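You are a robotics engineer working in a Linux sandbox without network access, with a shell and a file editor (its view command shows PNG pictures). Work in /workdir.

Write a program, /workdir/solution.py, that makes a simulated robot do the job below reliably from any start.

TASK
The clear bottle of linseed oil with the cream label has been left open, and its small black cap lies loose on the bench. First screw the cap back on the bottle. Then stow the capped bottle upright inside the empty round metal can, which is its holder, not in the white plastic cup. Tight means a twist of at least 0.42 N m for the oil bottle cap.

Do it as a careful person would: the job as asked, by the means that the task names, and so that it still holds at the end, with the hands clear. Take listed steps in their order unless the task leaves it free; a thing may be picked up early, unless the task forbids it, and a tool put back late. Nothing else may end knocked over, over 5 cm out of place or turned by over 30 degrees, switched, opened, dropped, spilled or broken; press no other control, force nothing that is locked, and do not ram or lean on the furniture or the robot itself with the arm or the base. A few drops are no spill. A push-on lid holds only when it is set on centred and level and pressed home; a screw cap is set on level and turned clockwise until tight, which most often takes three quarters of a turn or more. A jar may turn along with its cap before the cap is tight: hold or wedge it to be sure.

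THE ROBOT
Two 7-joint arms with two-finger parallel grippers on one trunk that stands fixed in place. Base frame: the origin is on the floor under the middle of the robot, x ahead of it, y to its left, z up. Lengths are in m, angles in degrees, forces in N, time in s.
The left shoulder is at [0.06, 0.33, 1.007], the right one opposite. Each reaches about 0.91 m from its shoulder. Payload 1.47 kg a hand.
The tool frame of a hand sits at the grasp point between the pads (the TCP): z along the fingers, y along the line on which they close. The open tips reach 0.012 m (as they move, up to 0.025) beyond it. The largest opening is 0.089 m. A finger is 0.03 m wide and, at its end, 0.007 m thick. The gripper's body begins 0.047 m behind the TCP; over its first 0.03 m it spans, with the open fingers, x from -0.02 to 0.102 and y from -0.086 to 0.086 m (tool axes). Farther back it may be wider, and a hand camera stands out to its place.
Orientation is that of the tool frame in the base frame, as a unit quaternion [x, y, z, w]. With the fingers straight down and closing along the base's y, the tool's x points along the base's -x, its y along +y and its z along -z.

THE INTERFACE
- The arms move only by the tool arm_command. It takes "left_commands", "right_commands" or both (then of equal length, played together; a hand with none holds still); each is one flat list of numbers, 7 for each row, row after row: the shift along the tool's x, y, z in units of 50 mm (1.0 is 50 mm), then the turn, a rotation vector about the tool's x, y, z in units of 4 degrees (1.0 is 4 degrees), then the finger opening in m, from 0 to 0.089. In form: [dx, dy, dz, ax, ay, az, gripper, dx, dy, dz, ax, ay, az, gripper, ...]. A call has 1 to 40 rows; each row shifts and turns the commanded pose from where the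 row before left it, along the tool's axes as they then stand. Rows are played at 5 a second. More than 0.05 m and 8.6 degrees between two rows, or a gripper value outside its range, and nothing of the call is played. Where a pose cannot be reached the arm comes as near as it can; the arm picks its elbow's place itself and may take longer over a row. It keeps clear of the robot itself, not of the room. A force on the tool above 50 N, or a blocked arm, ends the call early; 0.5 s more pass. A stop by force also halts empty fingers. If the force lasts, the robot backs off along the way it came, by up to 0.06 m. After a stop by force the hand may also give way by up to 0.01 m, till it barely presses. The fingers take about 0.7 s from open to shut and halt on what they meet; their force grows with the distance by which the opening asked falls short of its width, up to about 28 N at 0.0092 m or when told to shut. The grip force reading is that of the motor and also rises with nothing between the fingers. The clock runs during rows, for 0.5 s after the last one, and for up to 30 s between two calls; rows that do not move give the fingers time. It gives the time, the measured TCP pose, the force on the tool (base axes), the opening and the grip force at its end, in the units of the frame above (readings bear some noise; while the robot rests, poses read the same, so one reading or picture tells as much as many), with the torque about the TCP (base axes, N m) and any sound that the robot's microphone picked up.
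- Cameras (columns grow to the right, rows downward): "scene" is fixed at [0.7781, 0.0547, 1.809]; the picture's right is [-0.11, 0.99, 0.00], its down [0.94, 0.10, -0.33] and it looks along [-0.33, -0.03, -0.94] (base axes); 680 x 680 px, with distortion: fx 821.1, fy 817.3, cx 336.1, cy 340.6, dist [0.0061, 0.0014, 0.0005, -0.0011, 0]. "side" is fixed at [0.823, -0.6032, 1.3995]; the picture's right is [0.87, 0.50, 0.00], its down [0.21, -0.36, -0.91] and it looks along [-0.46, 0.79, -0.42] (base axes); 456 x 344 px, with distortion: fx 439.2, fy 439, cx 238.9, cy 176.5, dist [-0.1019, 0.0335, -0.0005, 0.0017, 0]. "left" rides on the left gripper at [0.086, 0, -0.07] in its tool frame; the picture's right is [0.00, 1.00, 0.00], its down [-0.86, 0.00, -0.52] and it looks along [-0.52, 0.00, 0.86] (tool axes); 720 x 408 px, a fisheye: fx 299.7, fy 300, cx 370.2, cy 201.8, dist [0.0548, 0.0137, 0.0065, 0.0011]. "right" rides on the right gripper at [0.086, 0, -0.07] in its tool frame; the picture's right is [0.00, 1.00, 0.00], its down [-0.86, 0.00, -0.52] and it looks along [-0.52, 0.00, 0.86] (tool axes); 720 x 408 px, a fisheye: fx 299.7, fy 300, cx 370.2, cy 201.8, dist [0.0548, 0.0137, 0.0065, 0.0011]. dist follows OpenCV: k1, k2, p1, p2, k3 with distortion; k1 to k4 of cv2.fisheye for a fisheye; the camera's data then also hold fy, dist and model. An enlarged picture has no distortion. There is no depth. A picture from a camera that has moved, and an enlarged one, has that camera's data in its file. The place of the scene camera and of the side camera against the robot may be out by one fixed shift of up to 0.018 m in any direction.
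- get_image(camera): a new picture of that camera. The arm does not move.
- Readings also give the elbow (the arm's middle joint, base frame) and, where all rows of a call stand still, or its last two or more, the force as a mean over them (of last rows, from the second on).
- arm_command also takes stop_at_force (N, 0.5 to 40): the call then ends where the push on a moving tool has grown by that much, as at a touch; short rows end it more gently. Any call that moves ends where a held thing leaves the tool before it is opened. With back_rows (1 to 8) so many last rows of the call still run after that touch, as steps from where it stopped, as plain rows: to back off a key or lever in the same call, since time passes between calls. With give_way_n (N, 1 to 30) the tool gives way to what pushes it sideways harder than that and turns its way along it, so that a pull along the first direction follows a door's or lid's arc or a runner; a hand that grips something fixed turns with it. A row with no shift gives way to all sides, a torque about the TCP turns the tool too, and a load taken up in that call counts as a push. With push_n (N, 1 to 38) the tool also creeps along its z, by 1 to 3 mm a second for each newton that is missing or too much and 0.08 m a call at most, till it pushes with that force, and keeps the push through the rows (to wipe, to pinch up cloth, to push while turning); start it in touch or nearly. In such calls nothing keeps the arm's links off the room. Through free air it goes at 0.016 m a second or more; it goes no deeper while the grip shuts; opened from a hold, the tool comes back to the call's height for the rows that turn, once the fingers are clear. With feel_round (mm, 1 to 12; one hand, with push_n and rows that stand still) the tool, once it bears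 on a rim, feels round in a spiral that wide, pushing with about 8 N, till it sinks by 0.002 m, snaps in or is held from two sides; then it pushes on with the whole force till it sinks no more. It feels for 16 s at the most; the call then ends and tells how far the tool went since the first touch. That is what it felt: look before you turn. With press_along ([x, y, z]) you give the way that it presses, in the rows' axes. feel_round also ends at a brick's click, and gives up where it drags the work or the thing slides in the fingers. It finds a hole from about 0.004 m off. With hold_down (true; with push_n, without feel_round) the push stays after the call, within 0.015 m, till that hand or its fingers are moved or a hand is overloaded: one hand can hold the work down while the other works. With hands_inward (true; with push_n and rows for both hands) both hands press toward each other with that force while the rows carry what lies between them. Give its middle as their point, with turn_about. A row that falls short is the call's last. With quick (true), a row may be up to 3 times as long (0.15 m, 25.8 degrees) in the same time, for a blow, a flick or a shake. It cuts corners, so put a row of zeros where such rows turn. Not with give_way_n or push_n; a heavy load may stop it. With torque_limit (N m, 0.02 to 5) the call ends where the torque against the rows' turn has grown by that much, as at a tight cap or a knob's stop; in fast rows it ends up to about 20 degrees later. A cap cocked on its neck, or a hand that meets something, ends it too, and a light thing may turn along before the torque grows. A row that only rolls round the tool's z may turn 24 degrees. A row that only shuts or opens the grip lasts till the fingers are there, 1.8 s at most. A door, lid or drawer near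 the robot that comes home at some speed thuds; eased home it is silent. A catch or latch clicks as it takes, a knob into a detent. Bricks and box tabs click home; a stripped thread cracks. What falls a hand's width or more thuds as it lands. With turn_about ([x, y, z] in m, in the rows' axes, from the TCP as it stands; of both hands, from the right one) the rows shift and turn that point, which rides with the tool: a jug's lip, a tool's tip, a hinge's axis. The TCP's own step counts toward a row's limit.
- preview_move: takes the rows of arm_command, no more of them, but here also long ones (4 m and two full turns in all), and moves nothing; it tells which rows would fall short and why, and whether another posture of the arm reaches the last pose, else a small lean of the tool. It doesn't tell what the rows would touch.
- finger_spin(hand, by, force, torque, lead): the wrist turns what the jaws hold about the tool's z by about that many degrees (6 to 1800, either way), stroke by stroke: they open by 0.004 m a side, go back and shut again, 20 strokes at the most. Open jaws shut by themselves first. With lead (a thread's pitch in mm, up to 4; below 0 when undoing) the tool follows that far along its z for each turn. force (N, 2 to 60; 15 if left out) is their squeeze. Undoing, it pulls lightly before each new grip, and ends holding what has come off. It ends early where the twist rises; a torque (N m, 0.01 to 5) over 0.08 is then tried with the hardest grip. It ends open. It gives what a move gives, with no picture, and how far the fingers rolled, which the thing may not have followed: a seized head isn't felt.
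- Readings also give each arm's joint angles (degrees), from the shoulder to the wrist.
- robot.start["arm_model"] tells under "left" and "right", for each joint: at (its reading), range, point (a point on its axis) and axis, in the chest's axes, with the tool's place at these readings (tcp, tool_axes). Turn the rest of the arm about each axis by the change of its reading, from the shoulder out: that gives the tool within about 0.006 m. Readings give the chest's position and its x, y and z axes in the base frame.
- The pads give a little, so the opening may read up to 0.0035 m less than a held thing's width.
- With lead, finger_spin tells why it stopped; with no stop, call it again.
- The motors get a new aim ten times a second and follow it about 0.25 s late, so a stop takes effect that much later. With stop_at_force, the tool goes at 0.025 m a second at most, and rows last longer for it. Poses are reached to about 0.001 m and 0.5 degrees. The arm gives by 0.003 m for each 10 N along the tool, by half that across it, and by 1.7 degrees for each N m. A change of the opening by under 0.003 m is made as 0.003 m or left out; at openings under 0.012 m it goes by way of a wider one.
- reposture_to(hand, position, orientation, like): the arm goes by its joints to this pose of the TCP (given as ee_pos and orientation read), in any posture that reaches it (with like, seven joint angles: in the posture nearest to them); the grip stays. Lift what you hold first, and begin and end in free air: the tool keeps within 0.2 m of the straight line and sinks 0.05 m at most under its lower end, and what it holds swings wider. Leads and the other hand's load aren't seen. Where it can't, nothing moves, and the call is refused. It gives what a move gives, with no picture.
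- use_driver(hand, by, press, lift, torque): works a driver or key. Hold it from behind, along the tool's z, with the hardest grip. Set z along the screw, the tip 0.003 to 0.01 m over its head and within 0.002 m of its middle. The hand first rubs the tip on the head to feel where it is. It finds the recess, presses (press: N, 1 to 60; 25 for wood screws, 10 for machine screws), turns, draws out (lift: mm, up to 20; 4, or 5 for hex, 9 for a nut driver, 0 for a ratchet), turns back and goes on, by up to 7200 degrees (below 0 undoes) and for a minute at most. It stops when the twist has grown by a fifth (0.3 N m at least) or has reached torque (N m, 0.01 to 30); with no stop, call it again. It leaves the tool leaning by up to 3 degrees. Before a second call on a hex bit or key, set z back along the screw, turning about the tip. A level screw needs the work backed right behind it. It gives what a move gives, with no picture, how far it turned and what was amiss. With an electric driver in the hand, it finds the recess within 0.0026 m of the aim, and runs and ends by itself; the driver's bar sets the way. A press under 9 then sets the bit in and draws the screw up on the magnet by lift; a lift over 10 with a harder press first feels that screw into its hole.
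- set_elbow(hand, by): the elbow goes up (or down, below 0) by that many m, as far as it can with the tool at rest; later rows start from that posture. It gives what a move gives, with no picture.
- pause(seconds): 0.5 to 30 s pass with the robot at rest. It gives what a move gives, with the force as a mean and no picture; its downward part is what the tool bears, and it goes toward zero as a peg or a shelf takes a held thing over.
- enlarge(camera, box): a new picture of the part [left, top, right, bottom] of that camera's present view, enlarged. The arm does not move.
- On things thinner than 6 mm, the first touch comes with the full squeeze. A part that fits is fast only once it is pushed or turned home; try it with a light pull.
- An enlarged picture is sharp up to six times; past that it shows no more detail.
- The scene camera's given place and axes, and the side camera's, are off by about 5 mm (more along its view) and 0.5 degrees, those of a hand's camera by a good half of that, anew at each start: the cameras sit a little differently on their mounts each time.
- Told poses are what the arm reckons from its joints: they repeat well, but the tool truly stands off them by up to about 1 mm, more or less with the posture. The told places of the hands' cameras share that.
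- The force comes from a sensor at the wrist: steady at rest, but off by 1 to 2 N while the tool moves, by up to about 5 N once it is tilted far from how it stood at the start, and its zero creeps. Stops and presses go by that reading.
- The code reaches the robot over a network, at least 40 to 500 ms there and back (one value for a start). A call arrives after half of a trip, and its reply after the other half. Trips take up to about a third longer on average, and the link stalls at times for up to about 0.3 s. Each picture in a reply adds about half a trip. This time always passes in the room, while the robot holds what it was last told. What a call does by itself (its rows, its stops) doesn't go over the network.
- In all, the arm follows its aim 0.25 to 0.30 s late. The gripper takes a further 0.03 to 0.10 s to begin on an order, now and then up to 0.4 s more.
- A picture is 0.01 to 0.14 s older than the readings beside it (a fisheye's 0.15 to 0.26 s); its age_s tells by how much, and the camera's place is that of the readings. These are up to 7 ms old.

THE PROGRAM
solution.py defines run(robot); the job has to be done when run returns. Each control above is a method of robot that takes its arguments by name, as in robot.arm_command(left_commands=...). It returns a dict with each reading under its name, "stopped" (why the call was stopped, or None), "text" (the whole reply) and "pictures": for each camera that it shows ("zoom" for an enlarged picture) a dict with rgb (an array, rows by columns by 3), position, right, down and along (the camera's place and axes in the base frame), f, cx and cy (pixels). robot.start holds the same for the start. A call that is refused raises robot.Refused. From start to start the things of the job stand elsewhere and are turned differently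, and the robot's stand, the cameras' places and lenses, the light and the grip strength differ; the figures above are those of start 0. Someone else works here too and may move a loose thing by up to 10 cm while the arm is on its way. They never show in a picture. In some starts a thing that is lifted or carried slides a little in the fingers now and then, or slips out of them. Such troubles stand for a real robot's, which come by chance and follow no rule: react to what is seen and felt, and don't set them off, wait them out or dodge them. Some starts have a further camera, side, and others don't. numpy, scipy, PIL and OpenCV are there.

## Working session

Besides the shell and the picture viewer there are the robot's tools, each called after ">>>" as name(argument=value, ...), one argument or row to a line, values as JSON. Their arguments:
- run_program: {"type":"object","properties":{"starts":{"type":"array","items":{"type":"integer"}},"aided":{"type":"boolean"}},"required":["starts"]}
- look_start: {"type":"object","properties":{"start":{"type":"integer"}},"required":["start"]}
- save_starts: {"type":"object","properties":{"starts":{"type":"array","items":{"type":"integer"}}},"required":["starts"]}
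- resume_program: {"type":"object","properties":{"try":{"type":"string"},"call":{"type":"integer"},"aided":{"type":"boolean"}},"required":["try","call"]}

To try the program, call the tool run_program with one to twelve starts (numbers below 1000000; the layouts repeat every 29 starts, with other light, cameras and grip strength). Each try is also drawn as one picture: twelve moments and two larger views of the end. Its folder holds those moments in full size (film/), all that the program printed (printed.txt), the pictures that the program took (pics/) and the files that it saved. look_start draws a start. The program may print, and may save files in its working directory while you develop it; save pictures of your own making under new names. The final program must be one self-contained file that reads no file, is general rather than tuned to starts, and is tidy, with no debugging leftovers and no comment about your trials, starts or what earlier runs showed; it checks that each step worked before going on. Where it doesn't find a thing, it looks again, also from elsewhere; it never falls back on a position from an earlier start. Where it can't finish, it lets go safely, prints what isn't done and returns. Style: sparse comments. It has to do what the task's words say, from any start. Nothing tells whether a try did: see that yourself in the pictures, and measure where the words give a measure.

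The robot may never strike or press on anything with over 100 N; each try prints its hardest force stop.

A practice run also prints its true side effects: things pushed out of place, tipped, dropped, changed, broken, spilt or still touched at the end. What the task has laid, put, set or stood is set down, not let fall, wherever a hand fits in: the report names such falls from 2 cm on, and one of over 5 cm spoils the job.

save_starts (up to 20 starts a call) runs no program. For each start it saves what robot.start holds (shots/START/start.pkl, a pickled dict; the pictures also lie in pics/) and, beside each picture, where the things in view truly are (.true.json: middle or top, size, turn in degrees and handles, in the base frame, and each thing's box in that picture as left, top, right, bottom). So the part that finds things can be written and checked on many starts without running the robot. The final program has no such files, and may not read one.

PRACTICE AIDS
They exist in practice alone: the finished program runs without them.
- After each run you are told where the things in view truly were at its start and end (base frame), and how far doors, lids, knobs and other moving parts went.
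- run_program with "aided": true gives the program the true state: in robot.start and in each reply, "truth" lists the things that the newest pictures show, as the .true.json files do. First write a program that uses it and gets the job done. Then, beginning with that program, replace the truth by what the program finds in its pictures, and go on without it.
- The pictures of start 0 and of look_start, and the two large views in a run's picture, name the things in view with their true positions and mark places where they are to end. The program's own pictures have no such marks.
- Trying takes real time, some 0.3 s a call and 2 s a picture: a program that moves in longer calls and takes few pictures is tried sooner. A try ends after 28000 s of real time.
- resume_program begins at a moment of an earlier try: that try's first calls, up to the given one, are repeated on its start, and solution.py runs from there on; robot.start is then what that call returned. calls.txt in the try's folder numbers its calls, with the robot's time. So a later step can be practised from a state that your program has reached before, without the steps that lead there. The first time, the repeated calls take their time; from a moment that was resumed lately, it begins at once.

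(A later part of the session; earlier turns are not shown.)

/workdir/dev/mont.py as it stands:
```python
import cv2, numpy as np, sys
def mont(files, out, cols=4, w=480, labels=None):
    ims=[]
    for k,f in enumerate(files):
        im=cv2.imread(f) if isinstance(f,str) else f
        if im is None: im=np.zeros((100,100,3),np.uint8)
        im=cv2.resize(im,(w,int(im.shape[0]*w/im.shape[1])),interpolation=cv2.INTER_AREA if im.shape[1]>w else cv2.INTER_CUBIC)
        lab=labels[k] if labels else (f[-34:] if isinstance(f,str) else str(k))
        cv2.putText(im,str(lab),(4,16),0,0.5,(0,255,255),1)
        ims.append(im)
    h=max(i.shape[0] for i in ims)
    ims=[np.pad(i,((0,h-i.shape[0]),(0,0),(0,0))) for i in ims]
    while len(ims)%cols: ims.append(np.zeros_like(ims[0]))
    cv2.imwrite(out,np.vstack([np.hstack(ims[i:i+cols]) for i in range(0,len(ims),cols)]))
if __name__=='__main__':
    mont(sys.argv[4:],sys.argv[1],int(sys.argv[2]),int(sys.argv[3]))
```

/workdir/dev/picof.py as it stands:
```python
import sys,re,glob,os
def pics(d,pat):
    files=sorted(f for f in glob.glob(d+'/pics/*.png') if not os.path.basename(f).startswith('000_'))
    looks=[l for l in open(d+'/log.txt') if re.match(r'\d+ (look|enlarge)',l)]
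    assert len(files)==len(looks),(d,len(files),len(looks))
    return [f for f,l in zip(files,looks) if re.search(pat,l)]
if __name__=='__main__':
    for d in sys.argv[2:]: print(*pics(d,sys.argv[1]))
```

View /workdir/runs/021_start17/film.png

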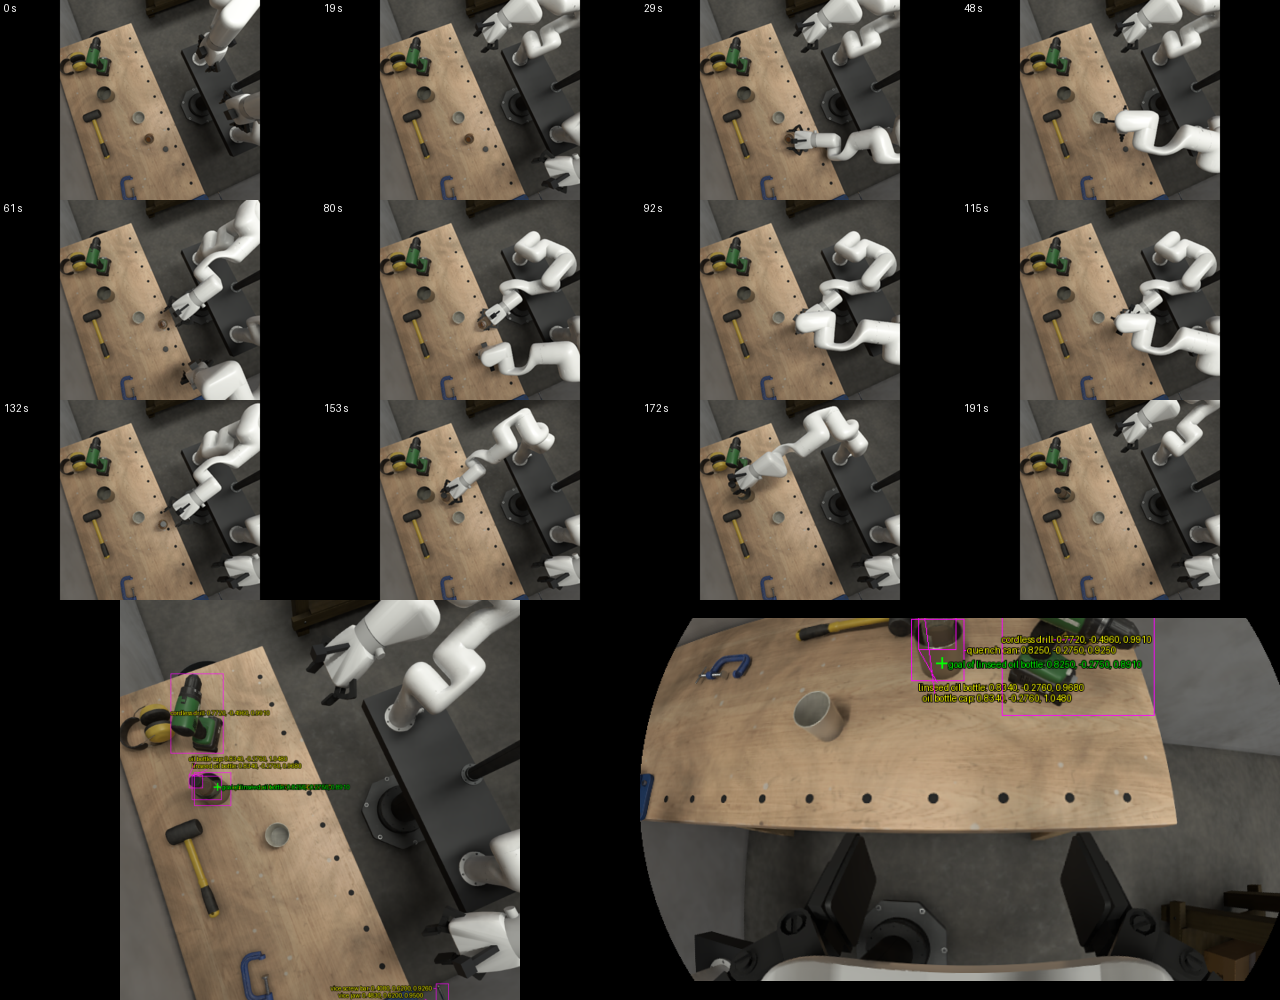

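>>> run_program(
  starts=[87,90,92,95,96,97,98,99,117,129,133,134],
  aided=true,
)

```text
start 87: the program ran to its end; ended at 235 s after 132 calls; force stops 0; side effects: none; picture: runs/022_start87/film.png
truly, at the start (base frame, m): linseed oil bottle middle [0.692, 0.105, 0.964], turned -152.0 degrees; quench can middle [0.532, -0.164, 0.925], turned 55.0 degrees; oil bottle cap middle [0.6, 0.25, 0.888], turned 180.0 degrees
truly, at the end (base frame, m): linseed oil bottle middle [0.532, -0.166, 0.968], turned -180.0 degrees; quench can middle [0.532, -0.164, 0.925], turned 55.0 degrees; oil bottle cap middle [0.532, -0.166, 1.048], turned -93.0 degrees; cordless drill middle [0.772, -0.446, 0.991], turned -120.0 degrees; vice jaw middle [0.483, 0.67, 0.95], slid to -0.0 (shut 0.0, open 0.08); vice screw bar middle [0.408, 0.67, 0.926], turned to 0.0 degrees (shut 0.0, open 200.0)
truly, parts that move: vice jaw slides from 0 (shut) to 80 (open) mm: -0 at the start, -0 to -0 on the way, -0 at the end; vice screw bar turns from 0 (shut) to 200 (open) degrees: 0 at the start, 0 to 0 on the way, 0 at the end; left side bench drawer slides from 0 (shut) to 385 (open) mm: 0 at the start, 0 to 0 on the way, 0 at the end; right side bench drawer slides from 0 (shut) to 385 (open) mm: 0 at the start, 0 to 0 on the way, 0 at the end
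Done: the cap is tight and the bottle stands in the can.

start 90: the program ran to its end; ended at 291 s after 202 calls; force stops 0; side effects: none; picture: runs/022_start90/film.png
truly, at the start (base frame, m): linseed oil bottle middle [0.774, 0.171, 0.964], turned -15.0 degrees; quench can middle [0.651, -0.257, 0.925], turned -21.0 degrees; oil bottle cap middle [0.55, 0.2, 0.888], turned 180.0 degrees; mixing cup middle [0.63, -0.05, 0.918], turned 180.0 degrees
truly, at the end (base frame, m): linseed oil bottle middle [0.654, -0.262, 0.968], turned -97.0 degrees; quench can middle [0.651, -0.261, 0.925], turned -21.0 degrees; oil bottle cap middle [0.654, -0.262, 1.048], turned -71.0 degrees; vice jaw middle [0.433, 0.62, 0.95], slid to -0.0 (shut 0.0, open 0.08); cordless drill middle [0.722, -0.496, 0.991], turned -120.0 degrees; vice screw bar middle [0.358, 0.62, 0.926], turned to 0.0 degrees (shut 0.0, open 200.0)
truly, parts that move: vice jaw slides from 0 (shut) to 80 (open) mm: -0 at the start, -0 to -0 on the way, -0 at the end; vice screw bar turns from 0 (shut) to 200 (open) degrees: 0 at the start, 0 to 0 on the way, 0 at the end; left side bench drawer slides from 0 (shut) to 385 (open) mm: 0 at the start, 0 to 0 on the way, 0 at the end; right side bench drawer slides from 0 (shut) to 385 (open) mm: 0 at the start, 0 to 0 on the way, 0 at the end
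Setback: the cap has slid in the fingers
Done: the cap is tight and the bottle stands in the can.

start 92: the program ran to its end; ended at 206 s after 139 calls; force stops 0; side effects: none; picture: runs/022_start92/film.png
truly, at the start (base frame, m): linseed oil bottle middle [0.677, 0.184, 0.964], turned 100.0 degrees; quench can middle [0.498, -0.286, 0.925], turned 28.0 degrees; oil bottle cap middle [0.55, 0.2, 0.888], turned 180.0 degrees; mixing cup middle [0.63, -0.05, 0.918], turned 180.0 degrees
truly, at the end (base frame, m): linseed oil bottle middle [0.498, -0.288, 0.968], turned -26.0 degrees; quench can middle [0.498, -0.286, 0.925], turned 28.0 degrees; oil bottle cap middle [0.498, -0.288, 1.048], turned -142.0 degrees; vice jaw middle [0.433, 0.62, 0.95], slid to -0.0 (shut 0.0, open 0.08); cordless drill middle [0.722, -0.496, 0.991], turned -120.0 degrees; vice screw bar middle [0.358, 0.62, 0.926], turned to 0.0 degrees (shut 0.0, open 200.0)
truly, parts that move: vice jaw slides from 0 (shut) to 80 (open) mm: -0 at the start, -0 to -0 on the way, -0 at the end; vice screw bar turns from 0 (shut) to 200 (open) degrees: 0 at the start, 0 to 0 on the way, 0 at the end
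Done: the cap is tight and the bottle stands in the can.

start 95: the program ran to its end; ended at 217 s after 136 calls; force stops 0; side effects: none; picture: runs/022_start95/film.png
truly, at the start (base frame, m): linseed oil bottle middle [0.723, 0.221, 0.964], turned -62.0 degrees; quench can middle [0.571, -0.312, 0.925], turned 84.0 degrees; vice jaw middle [0.433, 0.67, 0.95], slid to -0.0 (shut 0.0, open 0.08); vice screw bar middle [0.358, 0.67, 0.926], turned to 0.0 degrees (shut 0.0, open 200.0); mixing cup middle [0.63, 0.0, 0.918], turned 180.0 degrees
truly, at the end (base frame, m): linseed oil bottle middle [0.571, -0.311, 0.968], turned -168.0 degrees; quench can middle [0.571, -0.312, 0.925], turned 84.0 degrees; oil bottle cap middle [0.571, -0.311, 1.048], turned -122.0 degrees; cordless drill middle [0.722, -0.446, 0.991], turned -120.0 degrees; vice jaw middle [0.433, 0.67, 0.95], slid to -0.0 (shut 0.0, open 0.08); vice screw bar middle [0.358, 0.67, 0.926], turned to 0.0 degrees (shut 0.0, open 200.0)
truly, parts that move: vice jaw slides from 0 (shut) to 80 (open) mm: -0 at the start, -0 to -0 on the way, -0 at the end; vice screw bar turns from 0 (shut) to 200 (open) degrees: 0 at the start, 0 to 0 on the way, 0 at the end
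Done: the cap is tight and the bottle stands in the can.

start 96: the program ran to its end; ended at 185 s after 134 calls; force stops 0; side effects: none; picture: runs/022_start96/film.png
truly, at the start (base frame, m): linseed oil bottle middle [0.643, 0.055, 0.964], turned -134.0 degrees; quench can middle [0.641, -0.256, 0.925], turned -53.0 degrees; oil bottle cap middle [0.55, 0.2, 0.888], turned -180.0 degrees; mixing cup middle [0.63, -0.05, 0.918], turned -180.0 degrees
truly, at the end (base frame, m): linseed oil bottle middle [0.643, -0.256, 0.968], turned 121.0 degrees; quench can middle [0.641, -0.256, 0.925], turned -54.0 degrees; oil bottle cap middle [0.643, -0.256, 1.048], turned -117.0 degrees; vice jaw middle [0.433, 0.62, 0.95], slid to -0.0 (shut 0.0, open 0.08); cordless drill middle [0.722, -0.496, 0.991], turned -120.0 degrees; vice screw bar middle [0.358, 0.62, 0.926], turned to 0.0 degrees (shut 0.0, open 200.0)
truly, parts that move: vice jaw slides from 0 (shut) to 80 (open) mm: -0 at the start, -0 to -0 on the way, -0 at the end; vice screw bar turns from 0 (shut) to 200 (open) degrees: 0 at the start, 0 to 0 on the way, 0 at the end
Done: the cap is tight and the bottle stands in the can.

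start 97: the program ran to its end; ended at 1031 s after 773 calls; force stops 0; side effects: none; picture: runs/022_start97/film.png
truly, at the start (base frame, m): linseed oil bottle middle [0.717, 0.189, 0.964], turned -54.0 degrees; quench can middle [0.582, -0.247, 0.925], turned -46.0 degrees; vice screw bar middle [0.358, 0.67, 0.926], turned to 0.0 degrees (shut 0.0, open 200.0); vice jaw middle [0.433, 0.67, 0.95], slid to -0.0 (shut 0.0, open 0.08); mixing cup middle [0.63, 0.0, 0.918], turned 180.0 degrees
truly, at the end (base frame, m): linseed oil bottle middle [0.526, 0.073, 0.964], turned -90.0 degrees; quench can middle [0.582, -0.247, 0.925], turned -46.0 degrees; oil bottle cap middle [0.562, 0.208, 0.897], turned -163.0 degrees; cordless drill middle [0.722, -0.446, 0.991], turned -120.0 degrees; vice jaw middle [0.433, 0.67, 0.95], slid to -0.0 (shut 0.0, open 0.08); vice screw bar middle [0.358, 0.67, 0.926], turned to 0.0 degrees (shut 0.0, open 200.0)
truly, parts that move: vice screw bar turns from 0 (shut) to 200 (open) degrees: 0 at the start, 0 to 0 on the way, 0 at the end; vice jaw slides from 0 (shut) to 80 (open) mm: -0 at the start, -0 to -0 on the way, -0 at the end; left side bench drawer slides from 0 (shut) to 385 (open) mm: 0 at the start, 0 to 0 on the way, 0 at the end
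Setback: stopped in row 7 (left hand): the held thing left the tool; the commanded pose is now the measured one
Setback: the cap is not to be seen
Setback: the left hand fell short of its aim
Setback: the left hand fell short of its aim
Setback: the left hand fell short of its aim
Setback: the left hand fell short of its aim
Setback: the cap is not to be seen
Setback: the cap is not to be seen
Setback: the left hand fell short of its aim
Setback: the cap is not to be seen
Setback: the left hand fell short of its aim
Setback: the left hand fell short of its aim
Not done: the cap is not tight, and the bottle is not in the can.

start 98: the program ran to its end; ended at 240 s after 134 calls; force stops 0; side effects: none; picture: runs/022_start98/film.png
truly, at the start (base frame, m): linseed oil bottle middle [0.595, 0.048, 0.964], turned 73.0 degrees; quench can middle [0.507, -0.448, 0.925], turned 36.0 degrees; vice jaw middle [0.433, 0.57, 0.95], slid to -0.0 (shut 0.0, open 0.08); vice screw bar middle [0.358, 0.57, 0.926], turned to 0.0 degrees (shut 0.0, open 200.0)
truly, at the end (base frame, m): linseed oil bottle middle [0.508, -0.448, 0.968], turned -20.0 degrees; quench can middle [0.507, -0.448, 0.925], turned 36.0 degrees; oil bottle cap middle [0.508, -0.448, 1.048], turned -143.0 degrees; vice jaw middle [0.433, 0.57, 0.95], slid to -0.0 (shut 0.0, open 0.08); vice screw bar middle [0.358, 0.57, 0.926], turned to 0.0 degrees (shut 0.0, open 200.0); cordless drill middle [0.722, -0.546, 0.991], turned -120.0 degrees; mixing cup middle [0.63, -0.1, 0.918], turned 180.0 degrees
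truly, parts that move: vice jaw slides from 0 (shut) to 80 (open) mm: -0 at the start, -0 to -0 on the way, -0 at the end; vice screw bar turns from 0 (shut) to 200 (open) degrees: 0 at the start, 0 to 0 on the way, 0 at the end; left side bench drawer slides from 0 (shut) to 385 (open) mm: 0 at the start, 0 to 0 on the way, 0 at the end; right side bench drawer slides from 0 (shut) to 385 (open) mm: 0 at the start, 0 to 0 on the way, 0 at the end
Done: the cap is tight and the bottle stands in the can.

start 99: the program ran to its end; ended at 315 s after 209 calls; force stops 0; side effects: none; picture: runs/022_start99/film.png
truly, at the start (base frame, m): linseed oil bottle middle [0.694, 0.097, 0.964], turned -52.0 degrees; quench can middle [0.54, -0.21, 0.925], turned -136.0 degrees; oil bottle cap middle [0.55, 0.25, 0.888], turned 180.0 degrees; mixing cup middle [0.63, 0.0, 0.918], turned 180.0 degrees
truly, at the end (base frame, m): linseed oil bottle middle [0.54, -0.212, 0.968], turned 178.0 degrees; quench can middle [0.54, -0.21, 0.925], turned -136.0 degrees; oil bottle cap middle [0.54, -0.212, 1.048], turned -118.0 degrees; cordless drill middle [0.722, -0.446, 0.991], turned -120.0 degrees; vice jaw middle [0.433, 0.67, 0.95], slid to -0.0 (shut 0.0, open 0.08); vice screw bar middle [0.358, 0.67, 0.926], turned to 0.0 degrees (shut 0.0, open 200.0)
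truly, parts that move: vice jaw slides from 0 (shut) to 80 (open) mm: -0 at the start, -0 to -0 on the way, -0 at the end; vice screw bar turns from 0 (shut) to 200 (open) degrees: 0 at the start, 0 to 0 on the way, 0 at the end
Setback: it found no way there; nothing moved
Setback: it found no way there; nothing moved
Setback: it found no way there; nothing moved
Setback: the cap has slid in the fingers
Done: the cap is tight and the bottle stands in the can.

start 117: the program ran to its end; ended at 313 s after 255 calls; force stops 0; side effects: none; picture: runs/022_start117/film.png
truly, at the start (base frame, m): linseed oil bottle middle [0.793, 0.023, 0.964], turned -132.0 degrees; quench can middle [0.561, -0.036, 0.925], turned -119.0 degrees; oil bottle cap middle [0.6, 0.15, 0.888], turned 180.0 degrees
truly, at the end (base frame, m): linseed oil bottle middle [0.491, 0.046, 0.964], turned -164.0 degrees; quench can middle [0.561, -0.036, 0.925], turned -119.0 degrees; vice jaw middle [0.483, 0.57, 0.95], slid to -0.0 (shut 0.0, open 0.08); vice screw bar middle [0.408, 0.57, 0.926], turned to 0.0 degrees (shut 0.0, open 200.0); oil bottle cap middle [0.6, 0.15, 0.888], turned 180.0 degrees
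truly, parts that move: vice jaw slides from 0 (shut) to 80 (open) mm: -0 at the start, -0 to -0 on the way, -0 at the end; vice screw bar turns from 0 (shut) to 200 (open) degrees: 0 at the start, 0 to 0 on the way, 0 at the end
Setback: the bottle is not where it was
Setback: the bottle is not where it was
Setback: the bottle is not where it was
Setback: the bottle is not where it was
Setback: the bottle is not where it was
Setback: the bottle is not where it was
Setback: the bottle is not where it was
Setback: the bottle is not where it was
Setback: the bottle is not where it was
Setback: the bottle is not where it was
Setback: the bottle is not where it was
Setback: the bottle is not where it was
Not done: the cap is not tight, and the bottle is not in the can.

start 129: the program ran to its end; ended at 333 s after 270 calls; force stops 0; side effects: none; picture: runs/022_start129/film.png
truly, at the start (base frame, m): linseed oil bottle middle [0.743, 0.102, 0.964], turned 68.0 degrees; quench can middle [0.599, -0.411, 0.925], turned -15.0 degrees; oil bottle cap middle [0.6, 0.2, 0.888], turned 180.0 degrees
truly, at the end (base frame, m): linseed oil bottle middle [0.485, -0.031, 0.964], turned 71.0 degrees; quench can middle [0.599, -0.411, 0.925], turned -15.0 degrees; oil bottle cap middle [0.6, 0.2, 0.888], turned 180.0 degrees; vice jaw middle [0.483, 0.62, 0.95], slid to -0.0 (shut 0.0, open 0.08); vice screw bar middle [0.408, 0.62, 0.926], turned to 0.0 degrees (shut 0.0, open 200.0); cordless drill middle [0.772, -0.496, 0.991], turned -120.0 degrees
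truly, parts that move: vice jaw slides from 0 (shut) to 80 (open) mm: -0 at the start, -0 to -0 on the way, -0 at the end; vice screw bar turns from 0 (shut) to 200 (open) degrees: 0 at the start, 0 to 0 on the way, 0 at the end; left side bench drawer slides from 0 (shut) to 385 (open) mm: 0 at the start, 0 to 0 on the way, 0 at the end; right side bench drawer slides from 0 (shut) to 385 (open) mm: 0 at the start, 0 to 0 on the way, 0 at the end
Setback: the bottle is not where it was
Setback: the bottle is not where it was
Setback: the bottle is not where it was
Setback: the bottle is not where it was
Setback: the bottle is not where it was
Setback: the bottle is not where it was
Setback: the bottle is not where it was
Setback: the bottle is not where it was
Setback: the bottle is not where it was
Setback: the bottle is not where it was
Setback: the bottle is not where it was
Setback: the bottle is not where it was
Not done: the cap is not tight, and the bottle is not in the can.

start 133: the program ran to its end; ended at 202 s after 131 calls; force stops 0; side effects: none; picture: runs/022_start133/film.png
truly, at the start (base frame, m): linseed oil bottle middle [0.667, 0.095, 0.964], turned 177.0 degrees; quench can middle [0.825, -0.275, 0.925], turned -103.0 degrees; vice screw bar middle [0.408, 0.62, 0.926], turned to 0.0 degrees (shut 0.0, open 200.0); vice jaw middle [0.483, 0.62, 0.95], slid to -0.0 (shut 0.0, open 0.08)
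truly, at the end (base frame, m): linseed oil bottle middle [0.824, -0.277, 0.968], turned 134.0 degrees; quench can middle [0.825, -0.275, 0.925], turned -103.0 degrees; vice jaw middle [0.483, 0.62, 0.95], slid to -0.0 (shut 0.0, open 0.08); vice screw bar middle [0.408, 0.62, 0.926], turned to 0.0 degrees (shut 0.0, open 200.0); oil bottle cap middle [0.824, -0.277, 1.048], turned -80.0 degrees; cordless drill middle [0.772, -0.496, 0.991], turned -120.0 degrees
truly, parts that move: vice screw bar turns from 0 (shut) to 200 (open) degrees: 0 at the start, 0 to 0 on the way, 0 at the end; vice jaw slides from 0 (shut) to 80 (open) mm: -0 at the start, -0 to -0 on the way, -0 at the end; left side bench drawer slides from 0 (shut) to 385 (open) mm: 0 at the start, 0 to 0 on the way, 0 at the end; right side bench drawer slides from 0 (shut) to 385 (open) mm: 0 at the start, 0 to 0 on the way, 0 at the end
Done: the cap is tight and the bottle stands in the can.

start 134: the program ran to its end; ended at 223 s after 159 calls; force stops 0; side effects: none; picture: runs/022_start134/film.png
truly, at the start (base frame, m): linseed oil bottle middle [0.694, 0.075, 0.964], turned -46.0 degrees; quench can middle [0.493, -0.06, 0.925], turned 78.0 degrees; oil bottle cap middle [0.55, 0.2, 0.888], turned 180.0 degrees; mixing cup middle [0.63, -0.05, 0.918], turned 180.0 degrees
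truly, at the end (base frame, m): linseed oil bottle middle [0.494, -0.061, 0.968], turned -107.0 degrees; quench can middle [0.493, -0.06, 0.925], turned 78.0 degrees; oil bottle cap middle [0.494, -0.061, 1.048], turned -94.0 degrees; vice jaw middle [0.433, 0.62, 0.95], slid to -0.0 (shut 0.0, open 0.08); cordless drill middle [0.722, -0.496, 0.991], turned -120.0 degrees; vice screw bar middle [0.358, 0.62, 0.926], turned to 0.0 degrees (shut 0.0, open 200.0)
truly, parts that move: vice jaw slides from 0 (shut) to 80 (open) mm: -0 at the start, -0 to -0 on the way, -0 at the end; vice screw bar turns from 0 (shut) to 200 (open) degrees: 0 at the start, 0 to 0 on the way, 0 at the end
Setback: stopped in row 5 (right hand): the held thing left the tool; the commanded pose is now the measured one
Setback: stopped in row 4 (right hand): the held thing left the tool; the commanded pose is now the measured one
Done: the cap is tight and the bottle stands in the can.
```

```bash
cd /workdir; for s in 117 129; do echo ==== $s; grep -v '^ *$' runs/022_start$s/log.txt | cut -c1-230 | head -75; done
```

```text
==== 117
1 rest<clear_hands   #bottle[0.793,0.023,0.964]^0 #can[0.561,-0.036,0.925]^0 #cap[0.6,0.15,0.888]^0
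2 park<clear_hands  t3.9 l [0.4195,0.3303,1.2103] F[-0.6,0.3,0.4] w0.0888 g0.0 q[47,-21,-33,93,-12,105,-168] 
3 park<clear_hands  t10.1 l [0.4199,0.3301,1.2098] F[0.0,0.7,0.3] w0.0888 g0.0 q[-9,-53,5,138,9,50,-7] 
4 rest<clear_hands  
5 park<clear_hands  t14.3 r [0.4193,-0.329,1.2098] F[0.2,-0.2,0.2] w0.0888 g0.1 q[31,-18,-22,93,-7,104,-172] 
6 park<clear_hands  t20.6 r [0.4197,-0.3294,1.21] F[1.7,0.6,0.9] w0.0888 g0.1 q[-17,-54,9,138,17,52,-14] 
7 look<survey scene
   find scene r0.045 h0.090 -> ([0.5574, -0.0377], [0.997, 1.0, 0.0])
8 enlarge<find<logged<update<survey scene
9 enlarge<find<logged<update<survey scene
10 enlarge<find<logged<update<survey scene
   find scene r0.037 h0.075 -> None
11 travel<search<survey  t24.6 r [0.4298,-0.3479,1.1497] F[1.9,0.7,1.1] w0.0888 g0.1 q[-14,-60,10,157,22,29,-16]  #cup[0.68,-0.1,0.918]^0
12 look<search<survey right
13 enlarge<find<logged<update<search<survey right
   find right r0.037 h0.075 -> ([0.6811, -0.1015], [1.026, 0.986, 0.014])
14 park<search<survey  t26.9 r [0.4196,-0.3303,1.2098] F[1.5,0.0,0.8] w0.0888 g0.1 q[-18,-55,11,138,16,52,-10] 
15 enlarge<find<logged<update<survey scene
   find scene r0.0168 h0.151 -> ([0.7932, 0.0224], [1.027, 0.819, 0.111])
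16 enlarge<find<logged<update<survey scene
   find scene r0.017 h0.016 -> ([0.5989, 0.1508], [0.998, 0.778, 0.042])
>> found {'can': [0.557, -0.038], 'cup': [0.681, -0.101], 'bottle': [0.793, 0.022], 'cap': [0.599, 0.151]} 0.416
>> work 0.38 [0.491 0.045] -10.0
17 travel<reach_bottle<move_bottle<bring_bottle  t31.6 l [0.7428,0.0436,1.1289] F[0.0,0.4,0.3] w0.0888 g0.1 q[0,22,26,91,-26,15,18] 
18 look<sight_bottle<reach_bottle<move_bottle<bring_bottle left
19 enlarge<find<logged<sight_bottle<reach_bottle<move_bottle<bring_bottle left
   find left r0.0168 h0.151 -> ([0.7937, 0.0199], [0.993, 0.854, 0.049])
20 move<reach_bottle<move_bottle<bring_bottle  t34.7 l [0.7477,0.0394,1.0035] F[-0.2,0.1,0.4] w0.0888 g0.0 q[34,32,-20,101,-34,-19,39] 
21 look<sight_bottle<reach_bottle<move_bottle<bring_bottle left
22 enlarge<find<logged<sight_bottle<reach_bottle<move_bottle<bring_bottle left
   find left r0.0168 h0.151 -> ([0.7929, 0.0199], [0.988, 0.896, 0.028])
23 move<reach_bottle<move_bottle<bring_bottle  t37.4 l [0.7887,0.0219,0.9803] F[0.2,0.3,0.4] w0.0888 g0.1 q[28,42,-13,88,-35,-15,39] 
24 look<sight_bottle<reach_bottle<move_bottle<bring_bottle left
   find left r0.0168 h0.151 -> ([0.7928, 0.0197], [1.006, 0.951, 0.007])
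25 look<move_bottle<bring_bottle scene
   find scene r0.045 h0.090 -> ([0.5574, -0.0377], [0.998, 1.0, 0.0])
26 enlarge<find<logged<move_bottle<bring_bottle scene
27 enlarge<find<logged<move_bottle<bring_bottle scene
   find scene r0.037 h0.075 -> None
28 enlarge<find<logged<move_bottle<bring_bottle scene
   find scene r0.017 h0.016 -> None
29 set_grip<clasp<move_bottle<bring_bottle  t41.1 l [0.7884,0.0218,0.9803] F[0.3,0.2,0.2] w0.0648 g0.0 q[28,42,-13,88,-35,-15,39] 
30 set_grip<clasp<move_bottle<bring_bottle  t43.0 l [0.7888,0.0218,0.9808] F[0.2,1.0,0.5] w0.0588 g27.6 q[28,42,-14,88,-34,-15,39]  #bottle[0.793,0.02,0.964]^1
>> carry 0.44101545749913307 False [0.56366615 0.08506142 0.98026995] [0.48834808 0.04857975 0.98026995] -53.468516743791305
31 move<carry_low<move_bottle<bring_bottle  t44.2 l [0.7882,0.0217,0.9879] F[-0.1,0.5,-1.4] w0.0588 g27.2 q[27,41,-12,88,-35,-14,39]  #bottle[0.793,0.02,0.971]^0
32 move<carry_low<move_bottle<bring_bottle  t48.2 l [0.563,0.0853,0.9884] F[-0.2,0.2,-1.8] w0.0588 g28.0 q[35,8,-25,142,-44,-39,27]  #bottle[0.566,0.083,0.972]^1
33 move<carry_low<move_bottle<bring_bottle  t50.2 l [0.4875,0.0492,0.9884] F[0.4,0.3,-1.9] w0.0588 g27.3 q[33,4,-23,144,-63,-45,32]  #bottle[0.49,0.046,0.972]^1
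34 lower<carry_low<move_bottle<bring_bottle  t53.2 l [0.4879,0.0492,0.9807] F[0.4,0.2,0.2] w0.0588 g27.5 q[33,6,-23,145,-61,-46,30] stopped in row 11 (left hand): the force on the tool changed by as much as was asked; the commande
35 set_grip<withdraw<move_bottle<bring_bottle  t54.8 l [0.4879,0.0492,0.9807] F[0.2,0.1,0.3] w0.0888 g0.0 q[33,6,-23,145,-61,-46,30]  #bottle[0.491,0.046,0.964]^0
36 move<withdraw<move_bottle<bring_bottle  t56.4 l [0.4613,0.0852,1.0035] F[-0.1,0.1,0.1] w0.0888 g0.1 q[30,-4,-26,150,-72,-44,36] 
37 move<withdraw<move_bottle<bring_bottle  t58.2 l [0.461,0.0853,1.1157] F[0.3,0.6,0.6] w0.0888 g0.0 q[27,-14,-22,130,-106,-40,79] 
38 park<travel<calibrate_left_camera<hold_bottle  t60.4 l [0.4195,0.3301,1.2103] F[0.1,0.2,0.4] w0.0888 g0.0 q[6,-6,-32,93,-139,-84,99] 
39 park<travel<calibrate_left_camera<hold_bottle  t62.8 l [0.4197,0.3308,1.2102] F[0.0,0.6,0.2] w0.0888 g0.0 q[-26,-27,12,105,-162,-58,163] 
40 park<travel<calibrate_left_camera<hold_bottle  t67.3 l [0.4198,0.3297,1.2098] F[-0.2,0.1,0.4] w0.0888 g0.0 q[0,-53,0,138,0,50,0] 
41 rest<park<travel<calibrate_left_camera<hold_bottle  
42 travel<calibrate_left_camera<hold_bottle  t71.2 l [0.489,0.0437,1.1155] F[-0.7,0.6,0.1] w0.0888 g0.3 q[17,9,19,82,-2,89,2] 
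43 rest<calibrate_left_camera<hold_bottle  
44 look<calibrate_left_camera<hold_bottle left
45 enlarge<find<logged<calibrate_left_camera<hold_bottle left
   find left r0.0168 h0.151 -> None
>> Setback: the bottle is not where it was
46 rest<clear_hands  
47 park<clear_hands  t77.1 l [0.4202,0.3295,1.2112] F[-0.1,0.0,0.3] w0.0888 g0.0 q[2,-16,-1,93,0,103,-33] 
48 park<clear_hands  t79.7 l [0.4205,0.3301,1.2104] F[-0.1,0.5,-0.2] w0.0888 g0.0 q[-8,-53,5,138,8,50,-7] 
49 rest<clear_hands  
50 look<survey scene
   find scene r0.017 h0.172 -> None
   find scene r0.045 h0.090 -> ([0.5574, -0.0378], [0.998, 1.0, 0.0])
51 enlarge<find<logged<update<survey scene
52 enlarge<find<logged<update<survey scene
53 enlarge<find<logged<update<survey scene
   find scene r0.037 h0.075 -> None
54 travel<search<survey  t84.4 r [0.4301,-0.348,1.1502] F[1.6,0.5,0.8] w0.0888 g0.1 q[-14,-60,10,157,21,28,-15] 
55 look<search<survey right
56 enlarge<find<logged<update<search<survey right
==== 129
1 rest<clear_hands   #bottle[0.743,0.102,0.964]^0 #can[0.599,-0.411,0.925]^0 #cap[0.6,0.2,0.888]^0
2 park<clear_hands  t3.9 l [0.4202,0.3308,1.2094] F[0.1,-0.2,0.0] w0.0888 g0.1 q[39,-19,-28,93,-9,104,-170] 
3 park<clear_hands  t10.2 l [0.4205,0.3305,1.2095] F[0.9,-0.6,-0.2] w0.0888 g0.2 q[-12,-54,6,138,12,51,-10] 
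4 rest<clear_hands  
5 park<clear_hands  t13.3 r [0.4201,-0.3288,1.209] F[0.2,0.5,0.3] w0.0888 g0.0 q[76,-32,-47,92,-24,110,-155] 
6 park<clear_hands  t19.5 r [0.4202,-0.3302,1.2098] F[-0.4,0.2,0.2] w0.0888 g0.0 q[3,-53,-2,138,-3,50,2] 
7 look<survey scene
8 enlarge<find<logged<update<survey scene
   find scene r0.045 h0.090 -> ([0.5934, -0.4135], [1.023, 1.0, 0.0])
9 enlarge<find<logged<update<survey scene
   find scene r0.037 h0.075 -> ([0.6782, -0.0441], [1.046, 0.806, 0.028])
10 enlarge<find<logged<update<survey scene
   find scene r0.0168 h0.151 -> ([0.7434, 0.1111], [1.028, 0.889, 0.111])
11 enlarge<find<logged<update<survey scene
   find scene r0.017 h0.016 -> ([0.5977, 0.2104], [0.962, 0.833, 0.111])
>> found {'can': [0.593, -0.414], 'cup': [0.678, -0.044], 'bottle': [0.743, 0.111], 'cap': [0.598, 0.21]} 0.3868
>> work 0.33 [ 0.4868 -0.03  ] 15.0
12 travel<reach_bottle<move_bottle<bring_bottle  t24.9 l [0.6953,0.1367,1.1297] F[1.4,-0.2,0.8] w0.0888 g0.0 q[8,5,10,109,34,14,-40]  #cup[0.68,-0.05,0.918]^0
13 look<sight_bottle<reach_bottle<move_bottle<bring_bottle left
14 enlarge<find<logged<sight_bottle<reach_bottle<move_bottle<bring_bottle left
   find left r0.0168 h0.151 -> ([0.7445, 0.1002], [0.994, 0.889, 0.076])
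15 move<reach_bottle<move_bottle<bring_bottle  t27.7 l [0.7014,0.1239,1.003] F[1.6,0.0,0.5] w0.0888 g0.0 q[5,18,18,102,131,4,-139] 
16 look<sight_bottle<reach_bottle<move_bottle<bring_bottle left
17 enlarge<find<logged<sight_bottle<reach_bottle<move_bottle<bring_bottle left
   find left r0.0168 h0.151 -> ([0.7432, 0.1008], [0.981, 0.986, 0.014])
18 move<reach_bottle<move_bottle<bring_bottle  t30.3 l [0.7397,0.1033,0.9802] F[1.8,-0.3,0.7] w0.0888 g0.0 q[9,28,15,92,131,3,-139] 
19 look<sight_bottle<reach_bottle<move_bottle<bring_bottle left
   find left r0.0168 h0.151 -> ([0.7435, 0.1005], [1.008, 0.903, 0.056])
20 look<move_bottle<bring_bottle scene
21 enlarge<find<logged<move_bottle<bring_bottle scene
   find scene r0.045 h0.090 -> ([0.5933, -0.4135], [1.023, 1.0, 0.0])
22 enlarge<find<logged<move_bottle<bring_bottle scene
   find scene r0.037 h0.075 -> ([0.6782, -0.0441], [1.045, 0.819, 0.014])
23 enlarge<find<logged<move_bottle<bring_bottle scene
24 enlarge<find<logged<move_bottle<bring_bottle scene
25 enlarge<find<logged<move_bottle<bring_bottle scene
   find scene r0.017 h0.016 -> None
26 set_grip<clasp<move_bottle<bring_bottle  t34.9 l [0.7395,0.1032,0.9799] F[1.5,-0.2,0.5] w0.0648 g0.0 q[9,28,15,92,131,3,-139] 
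27 set_grip<clasp<move_bottle<bring_bottle  t36.8 l [0.7396,0.1037,0.9802] F[1.5,0.1,0.7] w0.0591 g27.7 q[9,28,15,92,131,3,-139]  #bottle[0.743,0.101,0.964]^0
>> carry 0.18124522134814286 False [0.7362063  0.11230405 0.98026995] [ 0.482767   -0.02810732  0.98026995] -25.140561171051345
28 move<carry_low<move_bottle<bring_bottle  t37.9 l [0.7399,0.1027,0.9873] F[1.6,-0.4,-1.9] w0.0591 g27.4 q[8,28,16,92,128,1,-137]  #bottle[0.743,0.1,0.971]^0
29 move<carry_low<move_bottle<bring_bottle  t39.7 l [0.7358,0.1121,0.9874] F[1.8,-0.2,-1.3] w0.0591 g27.4 q[10,26,13,93,132,2,-139]  #bottle[0.739,0.109,0.971]^0
30 move<carry_low<move_bottle<bring_bottle  t44.6 l [0.4829,-0.027,0.9877] F[1.8,0.3,-1.5] w0.0591 g27.2 q[132,32,-88,124,167,2,-130]  #bottle[0.486,-0.03,0.972]^0
31 lower<carry_low<move_bottle<bring_bottle  t47.6 l [0.4827,-0.0283,0.98] F[1.4,-0.2,0.2] w0.0591 g27.5 q[132,39,-87,126,152,5,-109] stopped in row 11 (left hand): the force on the tool changed by as much as was asked; the comman
32 set_grip<withdraw<move_bottle<bring_bottle  t50.2 l [0.4828,-0.0273,0.98] F[1.7,-0.2,0.5] w0.0885 g0.1 q[132,39,-87,126,152,6,-109]  #bottle[0.485,-0.031,0.964]^0
33 move<withdraw<move_bottle<bring_bottle  t51.8 l [0.4427,-0.0085,1.002] F[1.6,-0.2,0.6] w0.0885 g0.1 q[148,38,-99,132,150,2,-107] 
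34 move<withdraw<move_bottle<bring_bottle  t53.6 l [0.4421,-0.0089,1.1153] F[1.8,-0.5,0.4] w0.0888 g0.0 q[171,20,-120,119,141,-19,-116] 
35 park<travel<calibrate_left_camera<hold_bottle  t55.1 l [0.4403,0.0304,1.126] F[1.7,-0.1,0.6] w0.0888 g0.1 q[176,24,-138,118,174,-21,-155] left hand out of reach,approached as far as the arm can: row 2 (row 2: joint 1,5 at its e
36 park<travel<calibrate_left_camera<hold_bottle  t56.7 l [0.4411,0.0305,1.1265] F[1.7,0.1,0.1] w0.0888 g0.0 q[144,32,-105,107,168,-35,-120] 
37 park<travel<calibrate_left_camera<hold_bottle  t61.5 l [0.4199,0.3303,1.2097] F[0.8,-0.7,0.2] w0.0885 g0.1 q[0,-53,0,138,0,50,0] 
38 rest<park<travel<calibrate_left_camera<hold_bottle  
39 travel<calibrate_left_camera<hold_bottle  t66.3 l [0.4888,-0.0296,1.1146] F[0.1,-0.2,-0.2] w0.0888 g0.0 q[22,20,24,68,-8,93,5] 
40 rest<calibrate_left_camera<hold_bottle  
41 look<calibrate_left_camera<hold_bottle left
42 enlarge<find<logged<calibrate_left_camera<hold_bottle left
   find left r0.0168 h0.151 -> None
>> Setback: the bottle is not where it was
43 rest<clear_hands  
44 park<clear_hands  t73.4 l [0.4192,0.3281,1.2102] F[0.2,-0.1,-0.2] w0.0888 g0.1 q[0,-16,1,93,0,103,-40] 
45 park<clear_hands  t76.2 l [0.4195,0.3292,1.2092] F[0.9,-0.1,0.4] w0.0888 g0.0 q[-12,-54,7,138,12,51,-9] 
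46 rest<clear_hands  
47 look<survey scene
48 enlarge<find<logged<survey scene
   find scene r0.017 h0.172 -> None
49 enlarge<find<logged<update<survey scene
   find scene r0.045 h0.090 -> ([0.5934, -0.4135], [1.023, 1.0, 0.0])
50 enlarge<find<logged<update<survey scene
   find scene r0.037 h0.075 -> ([0.6782, -0.0441], [1.046, 0.819, 0.014])
51 enlarge<find<logged<update<survey scene
52 enlarge<find<logged<update<survey scene
   find scene r0.0168 h0.151 -> None
53 travel<search<survey  t81.7 r [0.4292,-0.3475,1.1507] F[-0.5,0.6,0.6] w0.0888 g0.0 q[0,-59,-2,157,-5,28,3] 
54 look<search<survey right
55 enlarge<find<logged<update<search<survey right
   find right r0.0168 h0.151 -> ([0.4852, -0.0331], [0.984, 0.951, 0.007])
```

```bash
cd /workdir; ls runs/022_start117/pics | head -30; rm -f /tmp/m.png; python3 dev/mont.py /tmp/m.png 2 680 $(python3 dev/picof.py '^7 look' runs/022_start117 runs/022_start129) $(python3 dev/picof.py '^(44|41) look' runs/022_start117 runs/022_start129)
```

```text
000_left.json
000_left.png
000_right.json
000_right.png
000_scene.json
000_scene.png
000_side.json
000_side.png
009_scene.json
009_scene.png
010_zoom.json
010_zoom.png
011_zoom.json
011_zoom.png
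012_zoom.json
012_zoom.png
014_right.json
014_right.png
015_zoom.json
015_zoom.png
018_zoom.json
018_zoom.png
019_zoom.json
019_zoom.png
021_left.json
021_left.png
022_zoom.json
022_zoom.png
025_left.json
025_left.png
```

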